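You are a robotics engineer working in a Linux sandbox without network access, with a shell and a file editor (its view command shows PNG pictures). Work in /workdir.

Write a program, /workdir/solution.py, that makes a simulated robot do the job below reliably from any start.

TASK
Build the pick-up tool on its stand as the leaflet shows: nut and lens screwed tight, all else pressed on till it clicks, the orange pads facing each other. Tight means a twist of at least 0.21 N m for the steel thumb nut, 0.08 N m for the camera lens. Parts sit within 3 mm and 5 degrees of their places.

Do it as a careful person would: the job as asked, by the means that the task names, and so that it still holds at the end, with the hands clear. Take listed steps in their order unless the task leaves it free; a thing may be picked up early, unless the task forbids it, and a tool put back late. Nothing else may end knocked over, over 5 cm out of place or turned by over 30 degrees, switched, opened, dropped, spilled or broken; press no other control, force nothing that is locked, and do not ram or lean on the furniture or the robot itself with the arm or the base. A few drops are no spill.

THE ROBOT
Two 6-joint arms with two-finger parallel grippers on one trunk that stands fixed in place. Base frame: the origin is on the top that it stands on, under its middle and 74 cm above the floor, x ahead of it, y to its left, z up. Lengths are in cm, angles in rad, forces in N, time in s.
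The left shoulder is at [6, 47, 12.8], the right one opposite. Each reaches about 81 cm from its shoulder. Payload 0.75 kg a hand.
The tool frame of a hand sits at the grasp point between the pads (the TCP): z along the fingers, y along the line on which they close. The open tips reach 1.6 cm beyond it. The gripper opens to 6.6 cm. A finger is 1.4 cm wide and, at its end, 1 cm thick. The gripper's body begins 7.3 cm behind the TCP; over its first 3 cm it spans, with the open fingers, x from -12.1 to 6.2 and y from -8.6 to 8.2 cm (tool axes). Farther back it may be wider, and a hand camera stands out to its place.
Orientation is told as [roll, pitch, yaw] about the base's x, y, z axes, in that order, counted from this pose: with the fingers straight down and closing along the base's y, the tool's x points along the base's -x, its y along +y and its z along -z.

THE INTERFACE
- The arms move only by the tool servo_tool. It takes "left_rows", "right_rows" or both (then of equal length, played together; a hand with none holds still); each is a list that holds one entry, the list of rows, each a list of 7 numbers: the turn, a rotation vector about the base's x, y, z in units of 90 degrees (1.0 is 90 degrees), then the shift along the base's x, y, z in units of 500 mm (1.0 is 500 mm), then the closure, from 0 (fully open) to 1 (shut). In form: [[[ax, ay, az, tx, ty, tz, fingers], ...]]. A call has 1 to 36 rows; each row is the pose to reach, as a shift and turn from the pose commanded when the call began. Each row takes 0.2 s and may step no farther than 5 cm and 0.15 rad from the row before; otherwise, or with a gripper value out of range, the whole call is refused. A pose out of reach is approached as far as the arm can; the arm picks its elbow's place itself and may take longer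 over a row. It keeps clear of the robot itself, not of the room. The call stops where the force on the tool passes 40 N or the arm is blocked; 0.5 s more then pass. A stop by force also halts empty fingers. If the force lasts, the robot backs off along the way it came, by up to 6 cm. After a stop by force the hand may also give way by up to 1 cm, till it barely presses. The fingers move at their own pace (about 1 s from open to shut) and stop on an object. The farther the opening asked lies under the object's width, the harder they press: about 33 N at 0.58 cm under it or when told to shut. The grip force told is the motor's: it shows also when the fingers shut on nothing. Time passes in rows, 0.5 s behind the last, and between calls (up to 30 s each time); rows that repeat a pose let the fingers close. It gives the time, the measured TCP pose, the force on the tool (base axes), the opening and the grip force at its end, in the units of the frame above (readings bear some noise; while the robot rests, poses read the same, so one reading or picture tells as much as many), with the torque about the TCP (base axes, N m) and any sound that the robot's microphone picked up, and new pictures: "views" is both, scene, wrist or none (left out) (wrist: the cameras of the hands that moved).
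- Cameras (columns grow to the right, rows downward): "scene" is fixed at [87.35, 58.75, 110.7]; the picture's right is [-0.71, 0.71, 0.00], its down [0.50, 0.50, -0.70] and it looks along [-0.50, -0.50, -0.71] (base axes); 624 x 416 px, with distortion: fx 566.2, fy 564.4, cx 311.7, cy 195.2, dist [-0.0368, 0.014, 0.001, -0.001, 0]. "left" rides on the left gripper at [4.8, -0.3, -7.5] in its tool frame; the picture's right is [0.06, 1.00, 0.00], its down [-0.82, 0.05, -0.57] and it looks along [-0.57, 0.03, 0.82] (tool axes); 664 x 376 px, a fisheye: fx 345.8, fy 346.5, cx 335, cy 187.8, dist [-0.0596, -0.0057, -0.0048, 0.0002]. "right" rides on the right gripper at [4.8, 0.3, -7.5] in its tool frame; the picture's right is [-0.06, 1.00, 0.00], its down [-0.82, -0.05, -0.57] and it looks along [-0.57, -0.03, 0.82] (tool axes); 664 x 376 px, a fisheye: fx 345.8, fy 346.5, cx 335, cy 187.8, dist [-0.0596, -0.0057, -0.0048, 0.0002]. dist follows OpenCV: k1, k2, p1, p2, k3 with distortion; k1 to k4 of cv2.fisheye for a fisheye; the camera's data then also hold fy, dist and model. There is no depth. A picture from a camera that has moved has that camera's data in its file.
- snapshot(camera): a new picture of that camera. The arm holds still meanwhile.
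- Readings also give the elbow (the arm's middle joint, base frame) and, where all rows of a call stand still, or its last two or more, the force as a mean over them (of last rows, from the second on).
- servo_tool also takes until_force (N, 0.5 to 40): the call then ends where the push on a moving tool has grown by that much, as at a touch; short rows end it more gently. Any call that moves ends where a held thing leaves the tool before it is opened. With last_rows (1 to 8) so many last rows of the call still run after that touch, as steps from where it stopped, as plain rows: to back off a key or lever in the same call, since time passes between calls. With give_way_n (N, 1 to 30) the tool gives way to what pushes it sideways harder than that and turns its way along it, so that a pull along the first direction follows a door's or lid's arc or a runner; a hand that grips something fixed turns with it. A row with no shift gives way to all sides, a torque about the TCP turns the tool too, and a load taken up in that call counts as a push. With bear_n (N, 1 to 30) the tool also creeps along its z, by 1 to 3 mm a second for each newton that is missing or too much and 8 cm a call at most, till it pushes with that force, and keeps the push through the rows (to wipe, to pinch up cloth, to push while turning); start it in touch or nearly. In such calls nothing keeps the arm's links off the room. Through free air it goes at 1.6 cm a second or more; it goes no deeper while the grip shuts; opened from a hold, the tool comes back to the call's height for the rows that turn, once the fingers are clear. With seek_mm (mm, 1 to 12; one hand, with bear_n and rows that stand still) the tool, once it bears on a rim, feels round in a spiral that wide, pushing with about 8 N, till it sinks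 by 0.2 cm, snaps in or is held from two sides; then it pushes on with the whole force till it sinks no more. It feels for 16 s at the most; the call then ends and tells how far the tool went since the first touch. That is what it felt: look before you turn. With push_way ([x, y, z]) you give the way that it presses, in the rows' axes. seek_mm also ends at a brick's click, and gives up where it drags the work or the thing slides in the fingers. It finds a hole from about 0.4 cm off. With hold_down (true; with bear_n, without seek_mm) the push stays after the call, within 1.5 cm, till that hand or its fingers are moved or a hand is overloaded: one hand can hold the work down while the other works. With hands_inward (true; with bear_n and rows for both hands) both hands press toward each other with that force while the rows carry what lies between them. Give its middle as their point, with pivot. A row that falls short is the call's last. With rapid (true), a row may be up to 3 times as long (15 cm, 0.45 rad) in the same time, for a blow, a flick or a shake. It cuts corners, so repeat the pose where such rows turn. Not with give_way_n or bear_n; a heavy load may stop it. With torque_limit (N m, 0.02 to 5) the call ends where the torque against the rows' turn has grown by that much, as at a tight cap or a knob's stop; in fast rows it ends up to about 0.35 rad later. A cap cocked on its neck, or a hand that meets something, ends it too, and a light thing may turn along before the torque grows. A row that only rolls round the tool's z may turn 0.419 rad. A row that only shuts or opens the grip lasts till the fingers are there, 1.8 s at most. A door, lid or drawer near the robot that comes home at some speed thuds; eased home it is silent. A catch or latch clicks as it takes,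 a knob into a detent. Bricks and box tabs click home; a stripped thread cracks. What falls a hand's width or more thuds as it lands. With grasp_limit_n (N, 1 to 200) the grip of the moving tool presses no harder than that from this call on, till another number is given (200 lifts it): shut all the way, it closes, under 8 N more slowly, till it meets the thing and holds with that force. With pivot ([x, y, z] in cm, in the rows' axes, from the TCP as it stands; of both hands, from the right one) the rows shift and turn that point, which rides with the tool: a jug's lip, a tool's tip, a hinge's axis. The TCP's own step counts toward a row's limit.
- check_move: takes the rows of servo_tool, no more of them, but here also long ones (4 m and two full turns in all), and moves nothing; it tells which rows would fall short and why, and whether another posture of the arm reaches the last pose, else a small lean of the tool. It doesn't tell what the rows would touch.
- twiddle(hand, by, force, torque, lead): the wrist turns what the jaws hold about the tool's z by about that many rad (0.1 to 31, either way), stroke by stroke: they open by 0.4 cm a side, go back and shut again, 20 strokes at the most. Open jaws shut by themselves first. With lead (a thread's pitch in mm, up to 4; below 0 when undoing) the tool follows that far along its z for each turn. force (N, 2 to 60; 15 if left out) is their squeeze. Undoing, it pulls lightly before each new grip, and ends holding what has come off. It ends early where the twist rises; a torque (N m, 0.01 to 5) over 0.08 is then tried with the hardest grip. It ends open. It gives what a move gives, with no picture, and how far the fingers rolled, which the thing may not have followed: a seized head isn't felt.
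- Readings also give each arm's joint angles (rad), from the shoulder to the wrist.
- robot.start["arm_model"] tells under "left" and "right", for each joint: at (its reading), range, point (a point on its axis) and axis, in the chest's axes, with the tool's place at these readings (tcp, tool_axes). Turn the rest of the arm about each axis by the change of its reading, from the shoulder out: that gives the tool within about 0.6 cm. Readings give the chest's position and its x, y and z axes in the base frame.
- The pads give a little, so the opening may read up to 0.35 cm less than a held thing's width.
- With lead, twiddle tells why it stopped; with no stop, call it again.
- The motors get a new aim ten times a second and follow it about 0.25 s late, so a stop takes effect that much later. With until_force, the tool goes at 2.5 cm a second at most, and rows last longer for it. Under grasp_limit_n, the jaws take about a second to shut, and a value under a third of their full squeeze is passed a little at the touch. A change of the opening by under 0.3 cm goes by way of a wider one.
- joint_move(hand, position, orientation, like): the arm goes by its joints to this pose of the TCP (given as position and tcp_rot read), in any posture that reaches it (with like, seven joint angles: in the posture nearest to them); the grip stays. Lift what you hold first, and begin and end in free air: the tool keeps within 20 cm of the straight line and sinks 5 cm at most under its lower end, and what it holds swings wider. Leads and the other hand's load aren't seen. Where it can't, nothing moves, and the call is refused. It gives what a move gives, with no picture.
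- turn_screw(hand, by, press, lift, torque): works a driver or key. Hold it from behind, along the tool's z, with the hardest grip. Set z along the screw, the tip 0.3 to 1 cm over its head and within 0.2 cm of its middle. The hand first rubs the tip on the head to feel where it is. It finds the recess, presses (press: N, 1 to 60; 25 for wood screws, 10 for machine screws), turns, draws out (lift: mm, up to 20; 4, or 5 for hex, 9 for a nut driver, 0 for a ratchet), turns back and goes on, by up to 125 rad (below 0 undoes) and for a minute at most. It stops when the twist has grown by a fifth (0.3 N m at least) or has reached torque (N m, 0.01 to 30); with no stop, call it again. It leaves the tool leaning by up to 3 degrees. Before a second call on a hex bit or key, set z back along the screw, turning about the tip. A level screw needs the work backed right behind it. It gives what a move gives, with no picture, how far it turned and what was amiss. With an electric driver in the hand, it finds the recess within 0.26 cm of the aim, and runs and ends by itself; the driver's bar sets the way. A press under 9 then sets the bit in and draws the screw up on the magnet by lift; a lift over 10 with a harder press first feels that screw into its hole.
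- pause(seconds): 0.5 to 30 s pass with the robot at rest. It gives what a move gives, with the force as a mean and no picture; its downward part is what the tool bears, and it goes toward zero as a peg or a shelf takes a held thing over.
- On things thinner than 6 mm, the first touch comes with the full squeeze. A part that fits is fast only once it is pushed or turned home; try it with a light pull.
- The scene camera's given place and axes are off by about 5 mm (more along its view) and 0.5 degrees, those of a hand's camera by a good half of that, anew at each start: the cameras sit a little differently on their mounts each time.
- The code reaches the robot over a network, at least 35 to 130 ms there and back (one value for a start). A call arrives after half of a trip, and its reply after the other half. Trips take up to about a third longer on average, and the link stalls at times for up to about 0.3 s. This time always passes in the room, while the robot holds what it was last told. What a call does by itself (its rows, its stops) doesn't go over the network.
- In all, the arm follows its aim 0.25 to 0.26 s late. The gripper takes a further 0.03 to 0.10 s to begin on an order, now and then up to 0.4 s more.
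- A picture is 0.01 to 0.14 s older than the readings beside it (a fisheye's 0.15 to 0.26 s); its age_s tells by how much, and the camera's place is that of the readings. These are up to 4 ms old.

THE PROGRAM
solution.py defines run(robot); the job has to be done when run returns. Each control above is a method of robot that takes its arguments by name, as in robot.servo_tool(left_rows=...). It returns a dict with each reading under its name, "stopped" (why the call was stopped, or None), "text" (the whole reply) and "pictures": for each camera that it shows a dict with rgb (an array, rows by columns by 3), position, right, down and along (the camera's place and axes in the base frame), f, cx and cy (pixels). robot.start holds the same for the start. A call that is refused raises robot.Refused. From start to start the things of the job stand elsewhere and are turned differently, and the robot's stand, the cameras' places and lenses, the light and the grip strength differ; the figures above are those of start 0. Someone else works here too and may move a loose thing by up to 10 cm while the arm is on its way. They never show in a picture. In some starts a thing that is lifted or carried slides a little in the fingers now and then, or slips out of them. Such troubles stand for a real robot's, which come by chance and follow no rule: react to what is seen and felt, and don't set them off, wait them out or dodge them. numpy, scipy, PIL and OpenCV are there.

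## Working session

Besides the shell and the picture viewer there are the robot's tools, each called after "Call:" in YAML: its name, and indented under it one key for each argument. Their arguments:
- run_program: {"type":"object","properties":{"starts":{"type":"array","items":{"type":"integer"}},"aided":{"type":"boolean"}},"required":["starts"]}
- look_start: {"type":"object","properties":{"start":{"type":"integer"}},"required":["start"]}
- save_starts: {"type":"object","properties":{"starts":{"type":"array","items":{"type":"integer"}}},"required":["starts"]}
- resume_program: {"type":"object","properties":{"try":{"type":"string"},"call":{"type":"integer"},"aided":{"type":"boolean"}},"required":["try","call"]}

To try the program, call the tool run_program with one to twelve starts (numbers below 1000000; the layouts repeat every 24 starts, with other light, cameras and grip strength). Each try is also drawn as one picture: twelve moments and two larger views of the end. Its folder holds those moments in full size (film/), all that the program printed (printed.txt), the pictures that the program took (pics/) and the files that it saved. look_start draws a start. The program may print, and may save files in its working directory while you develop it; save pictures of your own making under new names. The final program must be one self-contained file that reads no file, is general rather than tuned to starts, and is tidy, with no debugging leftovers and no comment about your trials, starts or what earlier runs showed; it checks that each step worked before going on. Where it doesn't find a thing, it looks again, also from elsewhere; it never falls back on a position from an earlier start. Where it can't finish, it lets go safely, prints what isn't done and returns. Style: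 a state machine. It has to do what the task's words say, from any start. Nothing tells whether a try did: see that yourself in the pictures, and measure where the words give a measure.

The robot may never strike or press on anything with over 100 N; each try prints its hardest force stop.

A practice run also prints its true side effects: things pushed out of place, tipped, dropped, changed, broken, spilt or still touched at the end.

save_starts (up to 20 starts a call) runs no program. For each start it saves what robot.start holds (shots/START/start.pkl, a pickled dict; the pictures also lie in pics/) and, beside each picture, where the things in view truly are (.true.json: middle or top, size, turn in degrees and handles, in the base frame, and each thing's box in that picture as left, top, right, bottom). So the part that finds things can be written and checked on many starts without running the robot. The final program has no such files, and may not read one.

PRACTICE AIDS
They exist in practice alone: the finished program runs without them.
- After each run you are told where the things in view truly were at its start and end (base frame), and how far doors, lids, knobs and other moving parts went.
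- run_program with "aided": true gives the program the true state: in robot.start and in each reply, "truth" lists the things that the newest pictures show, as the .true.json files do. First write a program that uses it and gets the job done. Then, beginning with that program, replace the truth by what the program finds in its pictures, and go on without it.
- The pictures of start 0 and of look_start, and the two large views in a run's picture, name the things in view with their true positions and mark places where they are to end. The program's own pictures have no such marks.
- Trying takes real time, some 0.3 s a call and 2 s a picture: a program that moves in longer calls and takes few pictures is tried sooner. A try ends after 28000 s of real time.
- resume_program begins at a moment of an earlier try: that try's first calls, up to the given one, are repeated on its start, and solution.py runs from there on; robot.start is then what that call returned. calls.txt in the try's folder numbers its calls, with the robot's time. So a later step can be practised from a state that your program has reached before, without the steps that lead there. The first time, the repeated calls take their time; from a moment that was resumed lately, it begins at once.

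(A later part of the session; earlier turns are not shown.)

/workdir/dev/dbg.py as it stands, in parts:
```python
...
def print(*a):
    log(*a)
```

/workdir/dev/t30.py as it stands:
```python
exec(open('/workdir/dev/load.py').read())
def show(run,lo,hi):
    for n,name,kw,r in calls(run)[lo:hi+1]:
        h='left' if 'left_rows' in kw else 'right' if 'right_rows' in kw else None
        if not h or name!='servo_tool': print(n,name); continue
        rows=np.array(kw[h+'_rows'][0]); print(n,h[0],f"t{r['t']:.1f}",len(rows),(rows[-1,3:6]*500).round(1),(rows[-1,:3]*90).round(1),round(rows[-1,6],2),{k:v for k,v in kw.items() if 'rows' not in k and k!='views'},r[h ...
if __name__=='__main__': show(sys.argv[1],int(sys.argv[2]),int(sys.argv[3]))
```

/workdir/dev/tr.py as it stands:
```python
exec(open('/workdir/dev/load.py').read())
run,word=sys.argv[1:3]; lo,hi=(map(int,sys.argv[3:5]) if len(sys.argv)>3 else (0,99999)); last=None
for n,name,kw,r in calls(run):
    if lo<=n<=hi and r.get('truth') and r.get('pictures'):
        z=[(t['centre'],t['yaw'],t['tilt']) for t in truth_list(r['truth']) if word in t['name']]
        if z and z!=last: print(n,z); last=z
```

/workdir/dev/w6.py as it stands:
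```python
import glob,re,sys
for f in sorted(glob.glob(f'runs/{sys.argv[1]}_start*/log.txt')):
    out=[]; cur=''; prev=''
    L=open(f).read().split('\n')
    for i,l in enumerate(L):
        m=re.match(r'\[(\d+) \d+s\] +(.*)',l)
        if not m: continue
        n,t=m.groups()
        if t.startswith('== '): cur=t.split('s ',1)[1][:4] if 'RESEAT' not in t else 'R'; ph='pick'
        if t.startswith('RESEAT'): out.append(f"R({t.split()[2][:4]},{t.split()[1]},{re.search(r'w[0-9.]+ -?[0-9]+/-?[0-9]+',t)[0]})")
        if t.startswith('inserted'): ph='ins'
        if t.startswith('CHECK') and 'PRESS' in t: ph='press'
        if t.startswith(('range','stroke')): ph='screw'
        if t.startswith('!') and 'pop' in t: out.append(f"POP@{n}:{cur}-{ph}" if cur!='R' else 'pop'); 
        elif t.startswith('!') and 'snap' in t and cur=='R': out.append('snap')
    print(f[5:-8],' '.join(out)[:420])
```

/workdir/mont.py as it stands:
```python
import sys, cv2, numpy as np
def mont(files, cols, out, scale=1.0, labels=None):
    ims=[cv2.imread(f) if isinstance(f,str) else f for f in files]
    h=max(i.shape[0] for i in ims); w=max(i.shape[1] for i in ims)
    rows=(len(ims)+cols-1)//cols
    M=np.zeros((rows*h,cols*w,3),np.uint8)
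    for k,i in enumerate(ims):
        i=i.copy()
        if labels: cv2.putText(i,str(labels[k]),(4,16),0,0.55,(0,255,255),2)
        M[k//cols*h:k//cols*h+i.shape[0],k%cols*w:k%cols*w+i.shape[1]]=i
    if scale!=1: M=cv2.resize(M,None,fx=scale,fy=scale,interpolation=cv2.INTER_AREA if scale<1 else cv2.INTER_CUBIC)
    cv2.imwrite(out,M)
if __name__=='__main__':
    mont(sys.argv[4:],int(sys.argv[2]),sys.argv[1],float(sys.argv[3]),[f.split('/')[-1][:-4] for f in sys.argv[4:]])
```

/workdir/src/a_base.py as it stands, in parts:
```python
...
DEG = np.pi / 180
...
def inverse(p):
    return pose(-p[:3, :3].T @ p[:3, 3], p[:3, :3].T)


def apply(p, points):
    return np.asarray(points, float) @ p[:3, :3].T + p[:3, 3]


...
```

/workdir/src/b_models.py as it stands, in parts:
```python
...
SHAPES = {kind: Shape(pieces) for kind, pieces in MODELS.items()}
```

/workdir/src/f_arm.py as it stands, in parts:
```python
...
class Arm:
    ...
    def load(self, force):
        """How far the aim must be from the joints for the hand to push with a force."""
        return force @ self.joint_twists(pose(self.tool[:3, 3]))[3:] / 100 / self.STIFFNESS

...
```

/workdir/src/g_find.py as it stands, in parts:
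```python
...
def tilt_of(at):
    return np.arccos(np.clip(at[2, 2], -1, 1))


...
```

```bash
cd /workdir; sed -n '/^\[154 /,/^\[300 /p' runs/048_start163/log.txt | cut -c1-200 | head -50;  python3 dev/tr.py 048_start163 "plate" 150 330; python3 dev/t30.py 048_start163 172 191 | cut -c1-200
```

```text
[154 226s] == state138 real 662s plate [12. 31.] l c7.4 w3.80 66/-0>60/-0 (28s)
[157 238s]  see red :87 vacu:73 stan:68 lens:51 fing:88 
[160 240s]  see red :86 vacu:67 diff:82 stan:70 lens:39 fing:85 
[163 244s]  see diff:81 plat:74 
[163 244s]  merit plate 1.33
[166 248s]  see plat:64 
[166 248s]  merit plate 0.95
[171 256s]  see diff:78 plat:56 
[174 260s]  see diff:78 lens:62 plat:11 fing:8 
[174 260s] Trouble: the plate has shifted too far in the hand.
[179 286s]  see diff:81 plat:11 
[189 318s]   !  stopped in row 1 (left hand): the force on the tool passed its limit at 40 N (the readings are from after the stop)
[189 318s]  sink False  8.5/37 5.8/21 4.9/20 4.7/19 4.4/19 2.7/21 1.3/21 1.2/21 1.1/20 1.3/22 xy [ 1.5 -1.5]
[195 325s]  see came:66 diff:59 
[195 325s]  hints plat1.40(13,27,0.1,t0)
[199 329s]  see came:67 diff:62 
[203 334s]  see stan:53 
[203 334s]  inspected>1.07 plat1.39(13,27,0.1,t0)
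[217 346s] == state202 real 896s plate [13. 27.] l c9.0 w3.80 -109/0>-120/0 (26s)
[220 353s]  see red :90 stan:67 lens:59 grip:60 fing:66 
[223 355s]  see red :89 stan:67 lens:62 rest:55 grip:62 fing:53 
[226 359s]  see diff:81 stan:56 plat:77 
[226 359s]  merit plate 1.32
[229 363s]  see diff:73 plat:70 
[229 363s]  merit plate 1.04
[233 368s]  see diff:80 plat:65 
[236 373s]  see red :85 lens:63 grip:43 fing:79 plat:65 
[238 375s]  see red :84 lens:65 grip:48 fing:80 plat:65 
[248 386s]  sink True  19.6/17 15.5/4 15.1/8 11.2/12 10.3/7 8.3/4 7.5/13 4.5/6 2.7/1 1.1/8 -2.0/7 xy [-0.4  0.5]
[249 392s]  sink True  0.4/9 xy [ 0.8 -0.5]
[250 392s]  see red :85 stan:52 grip:54 fing:57 plat:67 
[250 392s]  inserted None [ 0.9  0.4  1.7 -0.4 -0.2 -0.2] grip 25.7
[253 396s]  see red :88 stan:68 lens:67 grip:61 fing:53 plat:76 
[253 396s] CHECK plate SEARCH sup0.76 [ 0.8  0.4  0.3  0.3  0.3 -0.3] true [12.8, 4.0] z4.3 yaw-90.0 tilt0
[257 403s]  see vacu:84 stan:53 plat:79 
[261 408s]  see  
[265 415s]  see came:71 
[269 422s]  see plat:76 
[275 436s]  see rest:42 grip:58 blue:52 
[279 442s]  see  
[283 449s]  see rest:47 blue:71 fing:71 
[287 453s]  see red :74 lens:34 fing:75 plat:70 
[287 453s]  hints nut0.96(-6,40,0.6,t50) nut0.93(-5,12,0.6,t51) nut0.92(32,-55,0.6,t50) nut0.91(36,-18,1.4,t90) nut0.91(40,22,1.4,t90) nut0.89(37,-14,0.6,t51)
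[293 475s]  see  
[297 481s]  see stan:40 plat:81 
[301 487s]  see vacu:83 came:79 diff:66 ring:37 
[305 492s]  see came:40 diff:82 ring:56 
[305 492s]  inspected>1.03 nut0.87(41,22,1.4,t90)
[311 502s]  see red :80 lens:56 rest:38 blue:83 fing:74 
[315 507s]  see red :84 fing:71 
157 [([11.5, 30.8, 1.2], -84.0, 0)]
171 [([12.1, 28.0, 4.1], -84.0, 2)]
174 [([13.1, 3.6, 10.8], -88.0, 16)]
179 [([12.0, 27.8, 5.1], -82.0, 18)]
195 [([12.6, 27.4, 1.2], -79.0, 0)]
233 [([12.6, 27.6, 4.1], -79.0, 0)]
236 [([12.6, 3.8, 11.9], -90.0, 1)]
238 [([12.8, 3.9, 10.4], -90.0, 3)]
250 [([12.8, 4.0, 5.7], -90.0, 0)]
253 [([12.8, 4.0, 5.5], -90.0, 0)]
172 check_move
173 l t260.1 13 [   5.7 -240.7   69.8] [ 2.9 -1.  -6.6] 1.0 {} [13.0, 3.52, 12.03] [ 0.8 -3.3 56.6] F [-0.9, 12.4, -6.8] 3.76 25.9  
174 snapshot
175 l t279.9 1 [0. 0. 0.] [0. 0. 0.] 1.0 {'grasp_limit_n': 200} [12.97, 3.35, 12.02] [ 0.7 -3.3 56.6] F [-0.7, 4.0, -4.1] 3.76 25.5  
176 l t282.7 11 [-0.4  1.  48.8] [-1.1 -0.1 -0.6] 1.0 {} [12.81, 3.31, 15.73] [ 1.1 -3.6 56.5] F [1.5, -2.6, -9.5] 3.76 26.3  
177 check_move
178 l t286.2 13 [  -4.2  243.1 -118.8] [-0.1  0.1  6.9] 1.0 {} [11.92, 27.82, 6.46] [-0.7 -1.2 62.4] F [-0.8, -0.1, -0.4] 3.76 26.3  
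179 snapshot
180 l t309.4 10 [  1.8  -2.5 -31.2] [ 0.  -0.1 -0.1] 1.0 {} [12.32, 27.34, 3.06] [-0.8 -1.4 62.5] F [-1.4, 0.3, 0.5] 3.74 25.9  
181 l t310.4 2 [-1.1  1.3 -2. ] [ 0.6  0.4 -0.1] 1.0 {} [12.27, 27.46, 2.79] [-0.1 -1.7 62.5] F [0.0, 1.2, -2.6] 3.74 26.6  
182 l t311.5 2 [-0.4  0.3 -2. ] [0.3 0.2 0. ] 1.0 {} [12.26, 27.47, 2.7] [-0.1 -1.7 62.5] F [-2.3, 4.1, 4.3] 3.75 25.9  
183 l t312.5 2 [-0.4  0.3 -2. ] [0.3 0.2 0. ] 1.0 {} [12.25, 27.47, 2.68] [ 0.  -1.8 62.5] F [-0.4, 6.1, 11.4] 3.74 26.4  
184 l t313.5 2 [-0.3  0.3 -2. ] [0.3 0.2 0. ] 1.0 {} [12.25, 27.46, 2.65] [ 0.1 -1.9 62.5] F [1.2, 6.7, 16.9] 3.74 26.6  
185 l t314.6 2 [-0.3  0.3 -2. ] [0.3 0.2 0. ] 1.0 {} [12.26, 27.43, 2.48] [ 0.3 -2.1 62.5] F [-1.9, 6.9, 16.3] 3.8 25.8  
186 l t315.6 2 [-0.4  0.4 -2. ] [0.3 0.2 0. ] 1.0 {} [12.25, 27.41, 2.34] [ 0.5 -2.2 62.5] F [-1.2, 5.9, 19.3] 3.8 26.2  
187 l t316.6 2 [-0.3  0.4 -2. ] [0.3 0.2 0. ] 1.0 {} [12.26, 27.41, 2.33] [ 0.6 -2.2 62.5] F [-5.7, 14.3, 29.0] 3.8 26.3  
188 l t317.7 2 [-0.4  0.4 -2. ] [0.3 0.2 0. ] 1.0 {} [12.26, 27.41, 2.32] [ 0.7 -2.3 62.5] F [-2.0, 17.2, 35.3] 3.8 26.5  
189 l t318.5 2 [-0.4  0.4 -2. ] [0.3 0.2 0. ] 1.0 {} [12.26, 27.4, 2.34] [ 0.6 -2.3 62.5] F [-2.3, 1.9, 4.6] 3.8 25.5  stopped in row 1 (left hand): the force on the too
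190 l t319.5 1 [0. 0. 0.] [0. 0. 0.] 0.26 {} [12.18, 27.4, 2.34] [ 0.8 -2.2 62.6] F [-0.8, 0.1, 1.7] 4.83 0.1  
191 l t321.6 7 [ 1.5 -9.9 26.3] [-2.  -0.   0.3] 0.26 {} [12.29, 26.68, 4.52] [ 0.3 -1.4 62.9] F [-0.5, -1.0, -5.3] 4.9 0.1  
```

```bash
cd /workdir; python3 dev/w6.py 048; python3 dev/w6.py 047 | cut -c1-330; tail -3 v/z4a.txt v/z4b.txt
```

```text
048_start147 POP@568:lens-screw R(came,6,w4.02 1/-0) snap
048_start148 POP@472:lens-pick R(came,6,w4.02 -90/-0) snap POP@955:ring-pick R(came,6,w4.05 180/-48) snap
048_start151 POP@573:lens-pick POP@666:lens-screw R(came,6,w4.02 0/-0) snap POP@966:ring-pick R(came,6,w4.03 -180/-48) R(came,9,w4.03 -179/-48) snap POP@1070:diff-pick R(came,6,w4.03 -179/-48) R(came,9,w4.03 -179/-48) snap
048_start152 POP@466:lens-pick POP@521:lens-screw R(came,6,w4.02 -0/-0) snap POP@861:ring-pick R(came,6,w4.03 -180/-48) snap
048_start153 POP@451:lens-pick R(came,6,w4.02 0/0) snap POP@955:ring-press R(came,6,w4.03 -180/-48) snap POP@1015:diff-pick R(came,6,w4.03 -179/-48) snap
048_start154 POP@1125:lens-pick POP@1172:lens-screw R(came,6,w4.02 -90/0) snap POP@1488:ring-pick R(came,6,w4.08 -180/-48) snap
048_start157 
048_start160 POP@466:lens-screw POP@502:lens-screw R(came,6,w4.02 -0/-0) snap POP@819:fing-press R(grip,6,w5.20 0/-0) R(grip,9,w5.20 0/-0) R(grip,14,w5.20 0/-0) R(fing,6,w1.40 90/-0) pop R(grip,200,w5.20 0/-0) R(fing,9,w1.39 91/-0) snap R(fing,9,w1.38 91/-0) pop R(grip,6,w5.20 0/-0) R(fing,14,w1.38 92/-0) snap R(fing,14,w1.38 92/-0) R(grip,9,w5.20 0/-0) R(fing,6,w1.38 89/0) pop R(fing,200,w1.39 93/-0) pop R(vacu,6,w5.00 1/12) POP
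048_start161 POP@448:lens-pick POP@480:lens-screw R(came,6,w4.02 -0/0) snap POP@773:ring-pick R(came,6,w4.03 180/-48) snap
048_start162 POP@489:lens-pick R(came,6,w4.02 -0/-0) snap POP@860:ring-pick R(came,6,w4.03 -180/-48) snap
048_start163 POP@859:lens-screw R(came,6,w4.03 -179/-0) snap POP@1565:ring-pick R(came,6,w4.04 180/-48) snap
048_start165 POP@457:lens-screw R(came,6,w4.03 -90/-0) snap
047_start129 POP@456:lens-pick POP@515:lens-screw R(came,6,w4.03 -1/-0) snap
047_start84 POP@502:lens-screw R(came,6,w4.03 0/-0) snap
047_start85 POP@600:lens-screw POP@642:lens-screw R(came,6,w4.03 90/-0) snap
047_start86 POP@448:lens-screw POP@453:lens-screw R(came,6,w4.03 1/-0) snap POP@761:ring-press R(came,6,w4.02 -180/-48) snap POP@811:diff-pick R(came,6,w4.03 179/-48) snap
047_start87 POP@495:lens-pick R(came,6,w4.02 1/-0) snap
047_start88 POP@454:lens-screw POP@489:lens-screw R(came,6,w4.02 -90/0) snap
047_start90 POP@463:lens-pick R(came,6,w4.02 0/0) snap POP@842:cup -press R(vacu,6,w1.81 -89/-0) snap pop R(vacu,6,w5.01 0/0) pop R(cup,6,w1.82 -44/0) R(vacu,9,w5.00 1/0) snap pop R(vacu,9,w5.00 1/0) snap pop R(vacu,9,w5.00 1/0) snap pop R(vacu,9,w5.00 1/0) R(grip,6,w5.21 0/0) snap R(grip,6,w5.21 0/0) pop R(cup,9,w1.82 106/0) R(
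047_start91 POP@629:lens-pick R(came,6,w4.03 -179/0) snap
047_start92 POP@434:lens-pick POP@479:lens-screw POP@486:lens-screw POP@503:lens-screw R(came,6,w4.02 -1/0) snap POP@733:ring-pick R(came,6,w4.03 180/-48) snap
047_start93 POP@435:lens-pick R(came,6,w4.03 -90/0) snap POP@993:ring-press R(came,6,w4.02 -180/-48) snap
047_start94 POP@523:lens-screw POP@570:lens-screw R(came,6,w4.02 -0/-0) snap POP@815:ring-press R(came,6,w4.03 180/-48) snap
047_start95 POP@526:lens-pick R(came,6,w4.02 -90/-0) snap POP@839:ring-press R(came,6,w4.06 -179/-48) R(came,9,w4.05 -179/-48) R(came,14,w4.03 -178/-48) R(ring,200,w5.78 0/-0) R(came,200,w4.03 -178/-48) snaptail: option used in invalid context -- 3
```

```bash
cd /workdir; grep -h "CHECK \(cup\|finger\|diffuser\) PRESS" runs/04[5-8]_start*/log.txt | awk '{print $4,$6,$7,$8,$9,$10,$11,$12,$13}' | sort | uniq | head -70 | cut -c1-70 | paste - - ; for f in runs/04[5-8]_start*/log.txt; do grep -v " see \|merit" $f | awk -v f=$f '/CHECK .* PRESS/{k++; if(k==2) print f, prev1 "\n   " $0} /== state/{k=0} /CHECK/{prev1=$0}' | cut -c1-190; done; for f in v/z4a.txt v/z4b.txt; do tail -n 1 $f; done
```

```text
cup sup0.52 [ 0.1 -1.4 1.7 -0.2 -0.4 -0.1]	cup sup0.53 [ 0.4 0.5 -0.3 0.7 -0. 0.2]
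cup sup0.55 [ 0.3 -0.3 -0.4 0.1 -0.2 -0.2]	cup sup0.55 [ 0.8 0.6 1.3 -0.2 0.9 -0.2]
cup sup0.56 [ 1. 0.3 0.4 0. 0.5 -0.3]	cup sup0.57 [ 0.8 0.1 -0.6 0.3 0. 0.3]
cup sup0.57 [-0.6 -0.4 -0.6 -0.3 -0.1 0. ]	cup sup0.57 [-0.6 0.3 -0.3 -0.1 0.1 -0. ]
cup sup0.58 [ 0.6 0.9 1.3 -0.1 0.7 -0.2]	cup sup0.58 [-0.7 0.1 -0.5 -0.3 0.2 0.3] true
cup sup0.59 [-0.1 -1.6 1.3 -0.2 -0.4 -0.1] true	cup sup0.61 [-0.4 -0.2 -0.1 -0.3 0. -0.2] true
cup sup0.62 [ 0.3 0.4 -0.1 0.3 0.1 0.2]	cup sup0.63 [ 0.5 0.4 -0. 0.1 0.2 -0.2]
cup sup0.64 [ 0.5 -0.8 -0.6 0.3 -0.4 0.2]	cup sup0.64 [-0.1 0. -0.7 -0.2 0. -0.4] true
cup sup0.65 [ 0.3 0.9 -0.4 -0.3 0.2 -0.3]	cup sup0.65 [ 0.4 0.1 -0.2 0.1 0. 0.1]
cup sup0.65 [-0.3 -0.5 -2. -0.1 0.6 0.3] true	cup sup0.66 [ 0.1 -0.8 0.2 -0. 0.1 -0.
cup sup0.66 [ 0.1 1.1 -0.5 0.1 0.9 0.2]	cup sup0.66 [ 0.8 -0.9 -0.2 0.2 -0.1 0.1]
cup sup0.67 [ 1.2 0.1 -0.2 0. 0.3 0.	cup sup0.67 [-0.1 -0.4 -0.5 -0.1 -0.1 -0.5] true
cup sup0.67 [-0.9 -0.4 -0.2 -0.6 -0.4 0. ]	cup sup0.68 [-0.7 -0.4 -0.6 0. -0. -0.3] true
cup sup0.68 [-0.8 0.1 0.1 0.2 -0.1 0. ]	cup sup0.68 [-0.9 0. -0.2 -1. -0. 0. ]
cup sup0.69 [-0.1 -0.4 -0.5 0. -0. -0. ]	cup sup0.71 [ 0.1 0.9 -0.2 -0.2 0. -0.1]
cup sup0.71 [-0.2 -0.2 -2.7 -0.2 -0.3 0.3] true	cup sup0.72 [ 0.4 0. -0.3 -0. 0. -0.1]
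cup sup0.72 [ 1. 0.8 -1.3 1.4 2.3 -0.1]	cup sup0.72 [-0.6 0.6 -0.1 0.2 -0.2 -0. ]
cup sup0.72 [-0.8 0.1 -2.5 -2.4 -0.5 -0.1] true	cup sup0.73 [ 0. -0. -0.4 -0.2 -0. 0.2]
cup sup0.73 [ 0.9 -0.6 -1.3 2.3 -1.9 0.1]	cup sup0.73 [-0.9 0.1 -2.9 -2.2 -0.9 -0.1] true
cup sup0.74 [ 0. 1.1 -1.4 -0.2 2.8 0.1]	cup sup0.74 [ 1. -0. -0.2 0.4 0.1 0.
cup sup0.76 [ 0.2 -0. -0.9 0.1 -0.1 0.1]	cup sup0.76 [ 0.7 -1. -1.4 1.2 -2.4 0.3]
cup sup0.77 [ 0.8 -0.7 -1.3 2.5 -1.3 0.4]	cup sup0.81 [-0.1 0.1 -0.6 0. 0. -0.7] true
cup sup0.87 [-0.2 0.2 -1.5 -0.1 -0. 0. ]	finger sup0.48 [-2. 0.6 -1. -1.2 0.4 0.4] true
finger sup0.68 [-0. -0.4 -0.7 -0.2 -0.2 0. ]	finger sup0.69 [-0.1 0.2 0.1 0.1 0. 0.3] true
finger sup0.73 [ 0.1 -0.1 0.7 -0. 0.2 0.1]	finger sup0.74 [-0.1 -0.2 -0.2 -0.2 -0.1 0.4] true
finger sup0.78 [-0.1 -0.4 -0.9 -0.2 -0.2 -0.1] true	
runs/045_start76/log.txt [819 1101s] CHECK cup PRESS sup0.71 [-0.2 -0.2 -2.7 -0.2 -0.3  0.3] true [16.0, -13.8] z10.5 yaw96.0 tilt0
   [840 1126s] CHECK cup PRESS sup0.65 [-0.3 -0.5 -2.  -0.1  0.6  0.3] true [16.0, -13.8] z10.6 yaw98.0 tilt0
runs/045_start76/log.txt [909 1210s] CHECK cup PRESS sup0.58 [ 0.6  0.9  1.3 -0.1  0.7 -0.2] true [16.2, -13.7] z11.1 yaw-142.0 tilt0
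   [930 1235s] CHECK cup PRESS sup0.55 [ 0.8  0.6  1.3 -0.2  0.9 -0.2] true [16.2, -13.7] z11.1 yaw-141.0 tilt0
runs/045_start76/log.txt [1045 1369s] CHECK cup PRESS sup0.59 [-0.1 -1.6  1.3 -0.2 -0.4 -0.1] true [16.0, -13.8] z11.1 yaw69.0 tilt0
   [1066 1395s] CHECK cup PRESS sup0.52 [ 0.1 -1.4  1.7 -0.2 -0.4 -0.1] true [16.0, -13.8] z11.1 yaw69.0 tilt0
runs/047_start90/log.txt [825 933s] CHECK cup PRESS sup0.72 [-0.8  0.1 -2.5 -2.4 -0.5 -0.1] true [16.1, -13.9] z10.5 yaw120.0 tilt0
   [847 961s] CHECK cup PRESS sup0.73 [-0.9  0.1 -2.9 -2.2 -0.9 -0.1] true [16.1, -13.8] z10.5 yaw121.0 tilt0
runs/048_start147/log.txt [335 531s] CHECK red coupling PRESS sup0.56 [ 0.   0.2  0.5  0.1 -0.6  0.2] true [8.9, -3.4] z5.1 yaw171.0 tilt0
   [359 559s] CHECK red coupling PRESS sup0.62 [-0.   0.2  0.7  0.2 -0.5  0.2] true [8.9, -3.5] z5.1 yaw171.0 tilt1
runs/048_start160/log.txt [808 1044s] CHECK finger PRESS sup0.68 [-0.  -0.4 -0.7 -0.2 -0.2  0. ] true [11.0, -10.7] z9.1 yaw-91.0 tilt0
   [822 1062s] CHECK finger PRESS sup0.78 [-0.1 -0.4 -0.9 -0.2 -0.2 -0.1] true [11.0, -10.7] z9.1 yaw-91.0 tilt0
048_start154 1296 3 1331 snapshot vs snapshot
048_start148 370 3 404 snapshot vs snapshot
```

```bash
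cd /workdir; cat src/e_belief.py; sed -n 58,82p src/i_cell.py; grep -h -B3 "CHECK cup PRESS" runs/048_start*/log.txt | grep "sink\|inserted" | cut -c1-170 | head -20; grep -h "sink.*SNAP" -B6 runs/047_start90/log.txt | head -0;  sed -n '/^\[79[0-9] /,/^\[847 /p' runs/047_start90/log.txt | cut -c1-170
```

```text
# ----------------------------------------------------------------------------------------
# What is believed about the arms' errors and the things' poses: one Kalman filter
# ----------------------------------------------------------------------------------------


class Belief:
    def __init__(self):
        self.cov = np.zeros((0, 0))
        self.slots = {}

    def reset(self, owner, cov):
        """Forgets all about an owner's errors but this covariance."""
        if owner not in self.slots:
            self.slots[owner] = np.arange(len(cov)) + len(self.cov)
            self.cov = np.pad(self.cov, (0, len(cov)))
        self.evolve(owner, np.zeros(len(cov)), cov)

    def evolve(self, owner, kept, noise):
        slot = self.slots[owner]
        self.cov[slot] *= kept[:, None]
        self.cov[:, slot] *= kept
        self.cov[np.ix_(slot, slot)] += noise

    def forget(self, owner):
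        gone = self.slots.pop(owner)
        self.cov = np.delete(np.delete(self.cov, gone, 0), gone, 1)
        self.slots = {other: slot - len(gone) * (slot[0] > gone[0]) for other, slot in self.slots.items()}

    def doubt(self, jacobians):
        slot, jacobian = self._stack(jacobians)
        return jacobian @ self.cov[np.ix_(slot, slot)] @ jacobian.T

    def learn(self, jacobians, information, pull):
        """Takes in a measurement, given as its information matrix and its pull on the prediction."""
        slot, jacobian = self._stack(jacobians)
        cross = self.cov[:, slot] @ jacobian.T
        gain = cross @ np.linalg.inv(np.eye(len(pull)) + information @ jacobian @ cross[slot])
        self.cov -= gain @ information @ cross.T
        self.cov = (self.cov + self.cov.T) / 2
        change = gain @ pull
        for owner, slot in self.slots.items():
            owner.correct(change[slot])

    def _stack(self, jacobians):
        return np.concatenate([self.slots[owner] for owner in jacobians]), np.hstack(list(jacobians.values()))


class Thing:
    """A part or a fixture. Its pose is in the base frame, or in the tool frame of the arm that holds it.

    Its base is the thing that it has been put on, if any; its support the share of its edges that were last seen.
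    """

    def __init__(self, kind, at, base=None):
        self.kind, self.at, self.base, self.shape = kind, at, base, SHAPES[kind]
        self.holder, self.evidence, self.merit, self.support = None, 0.0, SURE, 0.0

    def correct(self, twist):
        """A round thing keeps its turn about its axis, which no picture can tell."""
        self.at = moved(self.at, twist * (1, 1, symmetry(self.kind) <= 4, 1, 1, 1))

    def stack(self):
        """The things that this one stands on, from the lowest up, and itself."""
        return (self.base.stack() if self.base else []) + [self]

    def footprint(self):
        """An upright shape that encloses the thing, and its pose."""
        if self.at[2, 2] > 0.95:
            return self.shape, self.at
        axis = self.at[:2, 2] if self.at[2, 2] > -0.9 else self.at[:2, 0]
        level = flat(*self.at[:2, 3], 0, np.arctan2(axis[1], axis[0]))
        corners = apply(inverse(level) @ self.at, self.shape.corners)
        low, high = corners.min(0), corners.max(0)
        return Shape(box("black", *(high - low)[:2], 0, high[2], *(high + low)[:2] / 2), 9), level


def gap(a, b):
    """The distance between the circles that enclose two things' feet."""
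    return np.linalg.norm((a.at - b.at)[:2, 3]) - a.shape.radius - b.shape.radius
                return True
        return False

    # Looking

    def lookouts(self, sweep):
        """Poses from which the hands' cameras see the whole bench; each sweep looks from elsewhere."""
        for arm in self.arms:
            for x, y, yaw in LOOKOUTS[::arm.sign]:
                yield arm, downward(x + 2 * sweep, (y - 4 * sweep) * arm.sign, 26 - 2 * sweep,
                                    (yaw + (0, -35, 25)[sweep]) * arm.sign * DEG, 22 * DEG)

    def survey(self):
        shots, sighted = [], set()
        for arm, goal in self.lookouts(0):
            self.travel(arm, goal)
            view = arm.look()
            if arm not in sighted and sight_fingers(arm, view):
                sighted.add(arm)
            self.discover(arm, view)
            shots.append(Shot(arm, arm.q, view))
        self.prune()
        self.surroundings = Surroundings(shots, self.things + self.fixtures[:1], self.fixtures[1:])
        self.follow_up(shots)
        self.surroundings = Surroundings(shots, self.things + self.fixtures[:1], self.fixtures[1:])
[718 1046s]  inserted None [ 0.2  0.1 -1.2  0.6  0.4 -0.1] grip 6.1
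[762 1110s]  inserted None [ 0.5 -1.  -0.9 -2.2  8.5  0.2] grip 4.1
[603 895s]  inserted None [-0.1 -0.6 -2.2  0.2 -0.8 -0.1] grip 3.9
[648 957s]  inserted None [ 1.   1.9 -1.7 -3.8 -7.2 -0.3] grip 3.8
[778 1009s]  inserted None [ 1.8  0.3  0.5 -5.2  3.2  0.2] grip 3.8
[836 1080s]  inserted None [ 1.6 -1.1 -1.8 -3.5  5.7  0.3] grip 4.3
[620 956s]  inserted None [-0.4 -0.7 -3.7  0.1 -0.1  0.3] grip 4.2
[665 1022s]  inserted None [ 1.1 -1.1 -0.6 -3.2  3.9  0.1] grip 4.6
[595 884s]  inserted None [ 0.3  0.2 -1.4 -0.2 -0.3  0.3] grip 5.7
[1283 1588s]  inserted None [ 0.2  0.1 -1.2 -0.5 -0.8  0. ] grip 3.9
[649 856s]  inserted None [  0.4  -0.    0.2 -11.4  -2.7  -0.4] grip 4.1
[697 918s]  inserted None [-0.   0.4 -1.9 -3.5 -3.7 -0.5] grip 4.6
[603 891s]  inserted None [ 0.3  0.1 -1.7  4.  -9.6  0. ] grip 4.2
[647 954s]  inserted None [ 1.4 -0.3 -1.2 -7.9  1.9  0. ] grip 6.1
[621 976s]  inserted None [-2.4  0.4 -3.3  2.7 -0.8  0.1] grip 6.1
[1340 1600s]  inserted None [ 0.2  1.3 -0.9  1.4 -9.1  0.2] grip 4.6
[582 852s]  inserted None [-1.2  0.9 -1.   2.4 -0.6 -0.1] grip 5.1
[627 917s]  inserted None [ 0.9 -0.6 -2.  -0.3  0.2  0. ] grip 5.3
[790 888s]   ! snap 
[790 888s]  sink True SNAP 21.0/30 17.8/31 16.3/5 13.2/4 13.1/1 9.7/8 8.6/2 7.6/3 3.8/10 3.0/9 1.3/10 -0.2/13 xy [ 1.3 -0.3]
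[790 888s]  inserted None [-0.9 -0.9 -1.7 -0.   1.  -0.1] grip 4.3
[793 891s]  see red :51 came:65 nut:69 plat:81 lens:50 cup:78 vacu:65 grip:63 stan:60 
[793 891s] CHECK cup SEARCH sup0.78 [-0.  -0.3 -0.7  0.1 -0.1 -0.1] true [16.1, -10.7] z10.5 yaw42.0 tilt0
[797 891s] == state792 real 1699s cup [ 34. -21.] r c5.8 w1.82 171/0>46/-0 (4s)
[800 898s]  see plat:83 cup:67 diff:42 
[800 898s]  merit cup 1.25
[803 903s]  see cup:67 
[803 903s]  merit cup 1.26
[810 916s]  see red :84 came:47 nut:81 plat:65 cup:89 diff:76 blue:81 cup:36 vacu:71 grip:66 stan:51 
[812 919s]  see red :85 nut:70 plat:58 cup:88 diff:76 blue:84 vacu:66 grip:66 stan:27 
[821 929s]  sink True  19.2/18 17.9/6 15.4/5 14.2/5 12.0/1 9.2/7 7.6/3 5.8/7 2.9/7 0.3/5 xy [-0.4 -0.3]
[822 929s]  see red :82 nut:57 plat:58 cup:87 diff:84 blue:81 vacu:51 grip:64 stan:6 SLID [-1.84  0.11  1.02] [-0.42  1.6   0.01]
[822 929s]  inserted None [-1.6 -0.2 -2.1  1.5  1.1 -0. ] grip 3.5
[825 933s]  see red :85 nut:53 plat:59 cup:72 diff:79 blue:82 vacu:60 grip:69 stan:7 
[825 933s] CHECK cup PRESS sup0.72 [-0.8  0.1 -2.5 -2.4 -0.5 -0.1] true [16.1, -13.9] z10.5 yaw120.0 tilt0
[835 946s]  sink False  14.8/16 13.5/8 11.4/3 8.3/6 7.8/3 7.8/3 7.8/3 7.8/4 7.8/3 xy [0.3 0.1]
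[842 954s]   ! pop 
[843 956s]  press 21  11.8/3 11.8/3 11.8/2 11.8/4 11.7/5 11.8/8 11.8/7 11.6/12 11.7/11 xy [1.1 0.2]
[847 961s]  see red :86 nut:50 plat:68 cup:73 diff:78 blue:85 cup:69 vacu:73 grip:63 
```

```bash
cd /workdir; sleep 420; for f in v/z4a.txt v/z4b.txt; do tail -n 1 $f; done
```

```text
048_start160 709 0 746 joint_move vs servo_tool
048_start153 903 4 965 snapshot vs snapshot
```

```bash
cd /workdir; cat > dev/z5.py <<'E'
exec(open('/workdir/dev/load.py').read())
from itertools import groupby
D=[d for f in sorted(glob.glob('v/held_0*.pkl')) for d in pickle.load(open(f,'rb'))]
def centre_of(kind):
    s=SHAPES[kind]; return (s.low+s.high)/2*(0,0,1)+(X*.15 if kind=='finger' else 0)
def true_in_hand(d):
    """true centre in the tool frame, with the frame offset taken from the static things in view"""
    if not d['truth']: return None
    c=np.array(d['truth']['centre']); offs=[];w=[]
    for kind,at,t in d['statics']:
        if t and t['tilt']<5:
            o=apply(at,centre_of(kind))-t['centre']
            if np.linalg.norm(o)<1.5: offs.append(o); w.append(1/(9+np.sum((np.array(t['centre'])-c)**2)))
    if not offs: return None
    return apply(inverse(d['tool']),c+np.average(offs,0,w))
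if __name__=='__main__' and len(sys.argv)>1:
  for key,G in groupby(D,lambda d:(d['run'],d['id'])):
    G=list(G)
    if G[0]['kind'] in sys.argv[1:]:
        print(key,G[0]['kind'],'c0',(apply(G[0]['at0'],centre_of(G[0]['kind']))*10).round(1))
        for d in G:
            c=centre_of(d['kind']); t=true_in_hand(d); c0=apply(d['at0'],c)
            print('   ',d['n'],d['phase'][:6].ljust(6),'true-c0',None if t is None else ((t-c0)*10).round(1),'est-c0',((apply(d['at'],c)-c0)*10).round(1),'tilt true',d['truth'] and d['truth']['tilt'],'est %.0f c0 %.0f'%(tilt_of(d['tool']@d['at'])/DEG,tilt_of(d['tool']@d['at0'])/DEG),'sup %.2f'%d['support'])
E
python3 dev/z5.py cup | cut -c1-130
```

```text
('048_start147', 697) cup c0 [ 0.9 -0.  10.8]
    699 lift   true-c0 [ 0.3  0.2 -0.1] est-c0 [-3.4 -0.2  3.4] tilt true 0 est 8 c0 1 sup 0.66
    706 bring  true-c0 [ 0.  -0.5  1. ] est-c0 [-1.7 -0.2  2.5] tilt true 7 est 7 c0 7 sup 0.56
    708 insert true-c0 [0.3 0.2 0.4] est-c0 [-1.7 -0.1  2.7] tilt true 3 est 3 c0 3 sup 0.53
    718 insert true-c0 [ 0.2 -0.1  0.8] est-c0 [-1.5  0.   2.3] tilt true 0 est 1 c0 0 sup 0.59
('048_start147', 744) cup c0 [-1.7 -0.   9.1]
    746 lift   true-c0 None est-c0 [-3.7 -0.3  3.7] tilt true 0 est 8 c0 0 sup 0.59
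    750 bring  true-c0 [-0.3 -0.3  0.3] est-c0 [-1.9 -0.2  3.1] tilt true 9 est 10 c0 9 sup 0.62
    752 insert true-c0 [-0.3  0.1  0.5] est-c0 [-2.  -0.1  3.2] tilt true 5 est 3 c0 5 sup 0.63
    762 insert true-c0 [-1.7 -0.1 -0.4] est-c0 [-2.9 -0.1  1.9] tilt true 11 est 9 c0 1 sup 0.61
('048_start148', 584) cup c0 [ 0.9  0.  10.7]
    586 lift   true-c0 None est-c0 [-0.3 -0.2  1. ] tilt true 1 est 0 c0 0 sup 0.58
    590 bring  true-c0 [ 0.6 -0.8 -0.1] est-c0 [-0.6 -0.2  1.4] tilt true 2 est 2 c0 2 sup 0.47
    592 insert true-c0 [ 0.1 -0.9 -0.3] est-c0 [-1.3 -0.4  2.7] tilt true 4 est 5 c0 4 sup 0.51
    603 insert true-c0 [ 0.1 -0.9 -0. ] est-c0 [-1.4 -0.3  2.6] tilt true 2 est 1 c0 0 sup 0.52
('048_start148', 628) cup c0 [-0.6 -0.   9.9]
    630 lift   true-c0 [-0.1  0.4  0.5] est-c0 [-1.2 -0.3  0.6] tilt true 1 est 1 c0 0 sup 0.73
    634 bring  true-c0 [-0.9  0.6  0.3] est-c0 [-2.1 -0.3  2.2] tilt true 1 est 3 c0 1 sup 0.72
    636 insert true-c0 [-1.  -0.1  0.6] est-c0 [-1.5 -0.3  1.4] tilt true 5 est 6 c0 6 sup 0.76
    648 insert true-c0 [-1.6  0.8  0. ] est-c0 [-2.4 -0.2  1.3] tilt true 8 est 8 c0 3 sup 0.70
('048_start151', 742) cup c0 [-0.4  0.1 10. ]
    744 lift   true-c0 None est-c0 [-0.9 -0.   0.5] tilt true 0 est 0 c0 0 sup 0.76
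    748 bring  true-c0 [-0.5 -0.1 -0.5] est-c0 [-1.8  0.1  1.9] tilt true 1 est 2 c0 0 sup 0.62
    750 insert true-c0 [-0.2  0.4 -0.2] est-c0 [-1.9  0.1  2. ] tilt true 3 est 4 c0 3 sup 0.60
    761 insert true-c0 [-1.8  1.1  0. ] est-c0 [-3.7 -0.   4.3] tilt true 5 est 2 c0 1 sup 0.58
    767 bring  true-c0 [-1.2  0.2  0.1] est-c0 [-2.9  0.   2.7] tilt true 3 est 1 c0 1 sup 0.58
    769 insert true-c0 [-0.6  0.5  0. ] est-c0 [-2.8  0.   2.5] tilt true 3 est 3 c0 3 sup 0.65
    778 insert true-c0 [-1.4 -0.9 -4. ] est-c0 [-3.5 -0.8  0.9] tilt true 9 est 7 c0 1 sup 0.59
('048_start151', 818) cup c0 [1.7 0.  9.5]
    820 lift   true-c0 [ 0.9  0.7 -1. ] est-c0 [-1.3 -0.   0.6] tilt true 1 est 1 c0 0 sup 0.73
    824 bring  true-c0 [-0.5 -1.5  1.5] est-c0 [-2.2 -0.8  4.1] tilt true 7 est 3 c0 1 sup 0.53
    826 insert true-c0 [-0.4 -1.7  1.8] est-c0 [-2.1 -1.2  3.9] tilt true 6 est 4 c0 7 sup 0.70
    836 insert true-c0 [-1.4 -1.1  1.2] est-c0 [-3.  -1.3  3.6] tilt true 8 est 7 c0 6 sup 0.67
('048_start152', 583) cup c0 [ 1.6  0.  11.5]
    585 lift   true-c0 None est-c0 [-2.4  0.   3.3] tilt true 1 est 2 c0 1 sup 0.65
    589 bring  true-c0 [ 0.1 -1.1  0.2] est-c0 [-2.4  0.   3.3] tilt true 1 est 1 c0 1 sup 0.49
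    591 insert true-c0 [-0.3 -0.6  0.2] est-c0 [-2.4  0.   3.3] tilt true 3 est 3 c0 3 sup 0.58
    601 insert true-c0 [-1.5 -1.4 -1.3] est-c0 [-4.  -0.5  4.1] tilt true 9 est 7 c0 2 sup 0.59
    607 bring  true-c0 [-1.9 -0.8 -0.9] est-c0 [-4.  -0.5  4. ] tilt true 2 est 1 c0 5 sup 0.58
    609 insert true-c0 [-1.2 -0.6 -0.2] est-c0 [-4.  -0.5  4. ] tilt true 4 est 4 c0 6 sup 0.54
    620 insert true-c0 [-2.3 -0.6 -1.1] est-c0 [-4.1 -0.5  4. ] tilt true 3 est 0 c0 5 sup 0.54
('048_start152', 648) cup c0 [-0.4 -0.   9.3]
    650 lift   true-c0 None est-c0 [-0.9 -0.1  1.7] tilt true 1 est 2 c0 1 sup 0.68
    654 bring  true-c0 [ 0.6  0.3 -1. ] est-c0 [-0.8 -0.   1.4] tilt true 3 est 1 c0 4 sup 0.61
    656 insert true-c0 [ 0.9  0.7 -0.5] est-c0 [-0.8 -0.   1.4] tilt true 5 est 3 c0 5 sup 0.64
    665 insert true-c0 [ 0.2  0.2 -0.3] est-c0 [-1.5 -0.1  1.1] tilt true 7 est 5 c0 2 sup 0.61
('048_start153', 576) cup c0 [-1.1 -0.1  7.6]
    578 lift   true-c0 [-1.2  1.1  0.5] est-c0 [-1.4 -0.1  2. ] tilt true 0 est 2 c0 0 sup 0.67
    583 bring  true-c0 [ 0.5 -0.1 -0.3] est-c0 [-1.3 -0.   1.9] tilt true 1 est 1 c0 1 sup 0.60
    585 insert true-c0 [ 0.4 -0.  -1.5] est-c0 [-1.3 -0.   1.9] tilt true 2 est 3 c0 2 sup 0.53
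    595 insert true-c0 [-0.1 -0.5 -0.6] est-c0 [-1.3 -0.   1.8] tilt true 2 est 0 c0 1 sup 0.52
('048_start153', 793) cup c0 [-1.3  0.  10.1]
    795 lift   true-c0 [ 0.4  0.9 -1.9] est-c0 [-0.8 -0.1 -0.2] tilt true 1 est 2 c0 1 sup 0.66
    799 bring  true-c0 [ 0.5  0.2 -2.9] est-c0 [-0.4  0.  -0.8] tilt true 2 est 2 c0 2 sup 0.76
    801 insert true-c0 [ 0.7 -0.4 -2.9] est-c0 [-0.3  0.  -0.8] tilt true 3 est 3 c0 3 sup 0.73
('048_start154', 1263) cup c0 [-0.6  0.  10.2]
    1265 lift   true-c0 None est-c0 [-0.3 -0.2 -0.4] tilt true 0 est 0 c0 0 sup 0.65
    1269 bring  true-c0 [ 0.8 -1.  -2.1] est-c0 [-0.3  0.1 -0. ] tilt true 3 est 2 c0 2 sup 0.61
    1271 insert true-c0 [ 0.2  0.4 -1.4] est-c0 [-0.3  0.2  0. ] tilt true 3 est 3 c0 5 sup 0.53
    1283 insert true-c0 [ 0.5 -0.2 -1.2] est-c0 [-0.2  0.3 -0.3] tilt true 2 est 1 c0 2 sup 0.53
('048_start154', 1309) cup c0 [ 2.3  0.  10.2]
    1311 lift   true-c0 [ 0.6  1.7 -0.1] est-c0 [-1.5 -0.3  2. ] tilt true 0 est 2 c0 1 sup 0.71
    1315 bring  true-c0 [ 0.3 -0.5 -0.2] est-c0 [-0.7 -0.2  0.6] tilt true 3 est 4 c0 3 sup 0.72
    1317 insert true-c0 [ 0.9 -0.6  0.9] est-c0 [-0.7 -0.3  0.6] tilt true 1 est 2 c0 2 sup 0.66
('048_start163', 1320) cup c0 [0.9 0.  9.1]
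    1322 lift   true-c0 [0.2 0.2 0.3] est-c0 [-0.4  0.2  0.5] tilt true 0 est 1 c0 0 sup 0.62
    1326 bring  true-c0 [ 0.7 -0.4 -0.1] est-c0 [-0.4  0.2  0.3] tilt true 1 est 1 c0 1 sup 0.68
    1328 insert true-c0 [ 0.4 -0.4 -0.4] est-c0 [-0.3  0.2  0.3] tilt true 2 est 2 c0 2 sup 0.77
    1340 insert true-c0 [-0.3  0.5 -0.8] est-c0 [-1.9  0.6 -0.2] tilt true 9 est 9 c0 1 sup 0.71
```

```bash
cd /workdir; cat > dev/z6.py <<'E'
exec(open('/workdir/dev/z5.py').read().split("\nif __name__")[0])
import collections
S=collections.defaultdict(list)
for key,G in groupby(D,lambda d:(d['run'],d['id'])):
    G=list(G)
    for i,d in enumerate(G):
        if i>2: break
        c=centre_of(d['kind']); t=true_in_hand(d); c0=apply(d['at0'],c)
        if t is None or i==0: continue
        e=np.r_[(t-c0)*10,(apply(d['at'],c)-t)*10,d['truth']['tilt']-tilt_of(d['tool']@d['at0'])/DEG,d['truth']['tilt']-tilt_of(d['tool']@d['at'])/DEG]
        if np.abs(e[:3]).max()>2 or abs(e[6])>3.5: print(d['run'][-3:],d['n'],d['kind'],d['phase'],'true-c0',e[:3].round(1),'est-true',e[3:6].round(1),'tilt true',d['truth']['tilt'],'c0 %.0f est %.0f'%(tilt_of(d['tool']@d['at0'])/DEG,tilt_of(d['tool']@d['at'])/DEG),'lean %.0f'%(np.arcsin(d['tool'][2,0])/DEG))
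        else: S[d['kind']].append(e)
for k,v in S.items():
    v=np.array(v); print(k.ljust(14),len(v),'c0 err mean',(-v[:,:3].mean(0)).round(1),'sd',v[:,:3].std(0).round(1),'| est err mean',v[:,3:6].mean(0).round(1),'sd',v[:,3:6].std(0).round(1),'| tilt rms',np.sqrt((v[:,6:]**2).mean(0)).round(1))
E
python3 dev/z6.py | cut -c1-170;  for f in v/z4a.txt v/z4b.txt; do tail -n 1 $f; done
```

```text
147 984 finger bring true-c0 [ 0.3 -0.  -2.4] est-true [-0.4 -0.   1.8] tilt true 1 c0 0 est 1 lean 1
148 357 vacuum block bring true-c0 [ 1.3 -0.2  3.9] est-true [-1.3  0.3  0.6] tilt true 2 c0 1 est 2 lean -1
148 359 vacuum block insert true-c0 [0.6 0.2 3. ] est-true [-0.6 -0.2  1.4] tilt true 3 c0 2 est 3 lean -2
148 388 gripper body bring true-c0 [-0.7 -0.1  3.8] est-true [-0.3  0.1 -4.1] tilt true 1 c0 1 est 1 lean -2
148 390 gripper body insert true-c0 [-0.4 -0.8  3.3] est-true [-0.5  0.8 -3.6] tilt true 2 c0 2 est 3 lean -3
151 495 gripper body bring true-c0 [ 0.5 -0.   3.4] est-true [-0.5  0.1 -4.1] tilt true 1 c0 1 est 1 lean -0
151 497 gripper body insert true-c0 [ 0.6 -0.1  4.2] est-true [-0.5  0.2 -5. ] tilt true 2 c0 2 est 3 lean -2
151 824 cup bring true-c0 [-0.5 -1.5  1.5] est-true [-1.7  0.6  2.6] tilt true 7 c0 1 est 3 lean -1
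152 377 gripper body bring true-c0 [-0.4 -0.7  4.4] est-true [ 0.6  0.8 -4.8] tilt true 2 c0 2 est 2 lean 13
152 379 gripper body insert true-c0 [-0.6 -0.3  3.8] est-true [ 0.8  0.4 -4.2] tilt true 3 c0 3 est 3 lean 9
152 818 finger insert true-c0 [ 0.9  0.2 -2.7] est-true [-0.5 -0.3  1.7] tilt true 3 c0 3 est 3 lean -3
153 83 plate bring true-c0 [ 0.  -0.8  6.9] est-true [ 0.3  0.5 -2.7] tilt true 1 c0 1 est 0 lean -1
153 85 plate insert true-c0 [-0.  -0.6  5.3] est-true [0.3 0.7 0.5] tilt true 1 c0 1 est 1 lean 1
153 342 vacuum block bring true-c0 [-0.3 -0.3  4.6] est-true [0.  0.2 0.3] tilt true 1 c0 1 est 1 lean 1
153 344 vacuum block insert true-c0 [-0.1 -0.3  4.1] est-true [-0.2  0.2  0.7] tilt true 3 c0 3 est 3 lean -3
153 375 gripper body bring true-c0 [ 0.2 -0.9  4.1] est-true [-0.6  0.9 -4.6] tilt true 1 c0 1 est 1 lean -1
153 377 gripper body insert true-c0 [ 0.  -0.6  4.1] est-true [-0.3  0.5 -4.5] tilt true 2 c0 2 est 2 lean -2
153 442 lens bring true-c0 [ 0.2 -0.3  7.5] est-true [ 0.1  0.3 -0.6] tilt true 1 c0 1 est 1 lean 0
153 444 lens insert true-c0 [0.3 0.  7.3] est-true [ 0.  -0.1 -0.4] tilt true 2 c0 2 est 2 lean -0
153 799 cup bring true-c0 [ 0.5  0.2 -2.9] est-true [-0.9 -0.1  2.1] tilt true 2 c0 2 est 2 lean -2
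153 801 cup insert true-c0 [ 0.7 -0.4 -2.9] est-true [-1.   0.4  2.1] tilt true 3 c0 3 est 3 lean -2
154 457 blue coupling set_down true-c0 [ 2.6  0.2 -0.1] est-true [-0.6 -0.5  1.4] tilt true 4 c0 3 est 2 lean -55
154 832 gripper body bring true-c0 [ 0.8 -0.   4.1] est-true [-0.7 -0.  -4.1] tilt true 1 c0 1 est 1 lean 1
154 834 gripper body insert true-c0 [0.7 0.5 4.3] est-true [-0.6 -0.5 -4.3] tilt true 2 c0 2 est 3 lean -0
154 1269 cup bring true-c0 [ 0.8 -1.  -2.1] est-true [-1.2  1.1  2.1] tilt true 3 c0 2 est 2 lean 12
160 73 plate insert true-c0 [ 1.  -0.9 -2.2] est-true [-1.1  1.   1.8] tilt true 1 c0 1 est 1 lean 0
160 367 gripper body bring true-c0 [ 0.  -0.4  3.1] est-true [ 0.   0.4 -3.7] tilt true 2 c0 2 est 2 lean 10
160 369 gripper body insert true-c0 [-0.5  0.5  3.4] est-true [ 0.6 -0.5 -4.1] tilt true 2 c0 3 est 2 lean 9
163 174 plate bring true-c0 [0.4 1.1 1.1] est-true [-0.4 -0.8 -1.5] tilt true 16 c0 3 est 1 lean -3
163 179 plate set_down true-c0 [-1.1 -0.2  1.4] est-true [ 1.1  0.6 -1.8] tilt true 18 c0 2 est 1 lean -1
163 742 gripper body bring true-c0 [1.5 0.4 4.5] est-true [-0.8 -0.3 -4.9] tilt true 1 c0 1 est 1 lean 1
163 744 gripper body insert true-c0 [ 0.9 -0.2  3.6] est-true [-0.1  0.4 -4. ] tilt true 2 c0 2 est 2 lean -0
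163 1624 diffuser bring true-c0 [0.2 0.8 4.4] est-true [ 0.2 -0.7 -1.1] tilt true 2 c0 0 est 2 lean 0
163 1626 diffuser insert true-c0 [-0.2  0.7  4.2] est-true [ 0.6 -0.6 -0.9] tilt true 3 c0 1 est 3 lean -1
plate          5 c0 err mean [-0.3 -0.1 -0.4] sd [0.3 1.3 1.2] | est err mean [-0.1  0.1 -0.7] sd [0.4 1.3 1.1] | tilt rms [0.3 0.3]
nut            16 c0 err mean [-0.4 -0.2  0.2] sd [0.4 0.4 0.4] | est err mean [-0.5 -0.1  0.2] sd [0.4 0.4 0.3] | tilt rms [0.4 0.3]
blue coupling  21 c0 err mean [-0.5 -0.1  0.7] sd [0.4 0.4 0.7] | est err mean [-1.  -0.1  0.5] sd [1.8 0.3 0.8] | tilt rms [0.5 6.4]
red coupling   16 c0 err mean [-0.2 -0.2 -0. ] sd [0.6 0.3 0.6] | est err mean [ 0.1 -0.  -0.6] sd [0.6 0.3 0.6] | tilt rms [0.3 1. ]
vacuum block   12 c0 err mean [-0.1 -0.2  0.4] sd [0.5 0.4 0.7] | est err mean [-0.3 -0.2  0.1] sd [0.4 0.4 0.5] | tilt rms [0.3 0.3]
camera         16 c0 err mean [0.  0.1 0.9] sd [0.6 0.3 0.4] | est err mean [-0.6  0.2  1.1] sd [0.6 0.3 0.3] | tilt rms [0.3 0.4]
lens           16 c0 err mean [ 0.3 -0.3  0.3] sd [0.4 0.5 0.4] | est err mean [ 0.5 -0.2 -0.4] sd [0.6 0.5 0.4] | tilt rms [0.4 1.1]
cup            24 c0 err mean [-0.2  0.2  0.1] sd [0.6 0.6 0.7] | est err mean [-1.5  0.1  2. ] sd [0.6 0.5 1. ] | tilt rms [0.6 1.1]
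finger         28 c0 err mean [-0.1  0.   0.8] sd [0.6 0.4 0.8] | est err mean [-0.4  0.1  0.9] sd [0.7 0.3 0.9] | tilt rms [0.6 1.1]
ring light     16 c0 err mean [-0.5 -0.1  0.6] sd [0.5 0.5 0.6] | est err mean [-0.3 -0.   0.2] sd [0.6 0.5 0.3] | tilt rms [0.3 0.3]
diffuser       14 c0 err mean [-0.3 -0.  -0.3] sd [0.5 0.4 0.5] | est err mean [ 0.  -0.  -0.6] sd [0.5 0.4 0.4] | tilt rms [0.4 0.3]
048_start161 37 0 54 joint_move vs servo_tool
048_start162 126 4 284 snapshot vs snapshot
```

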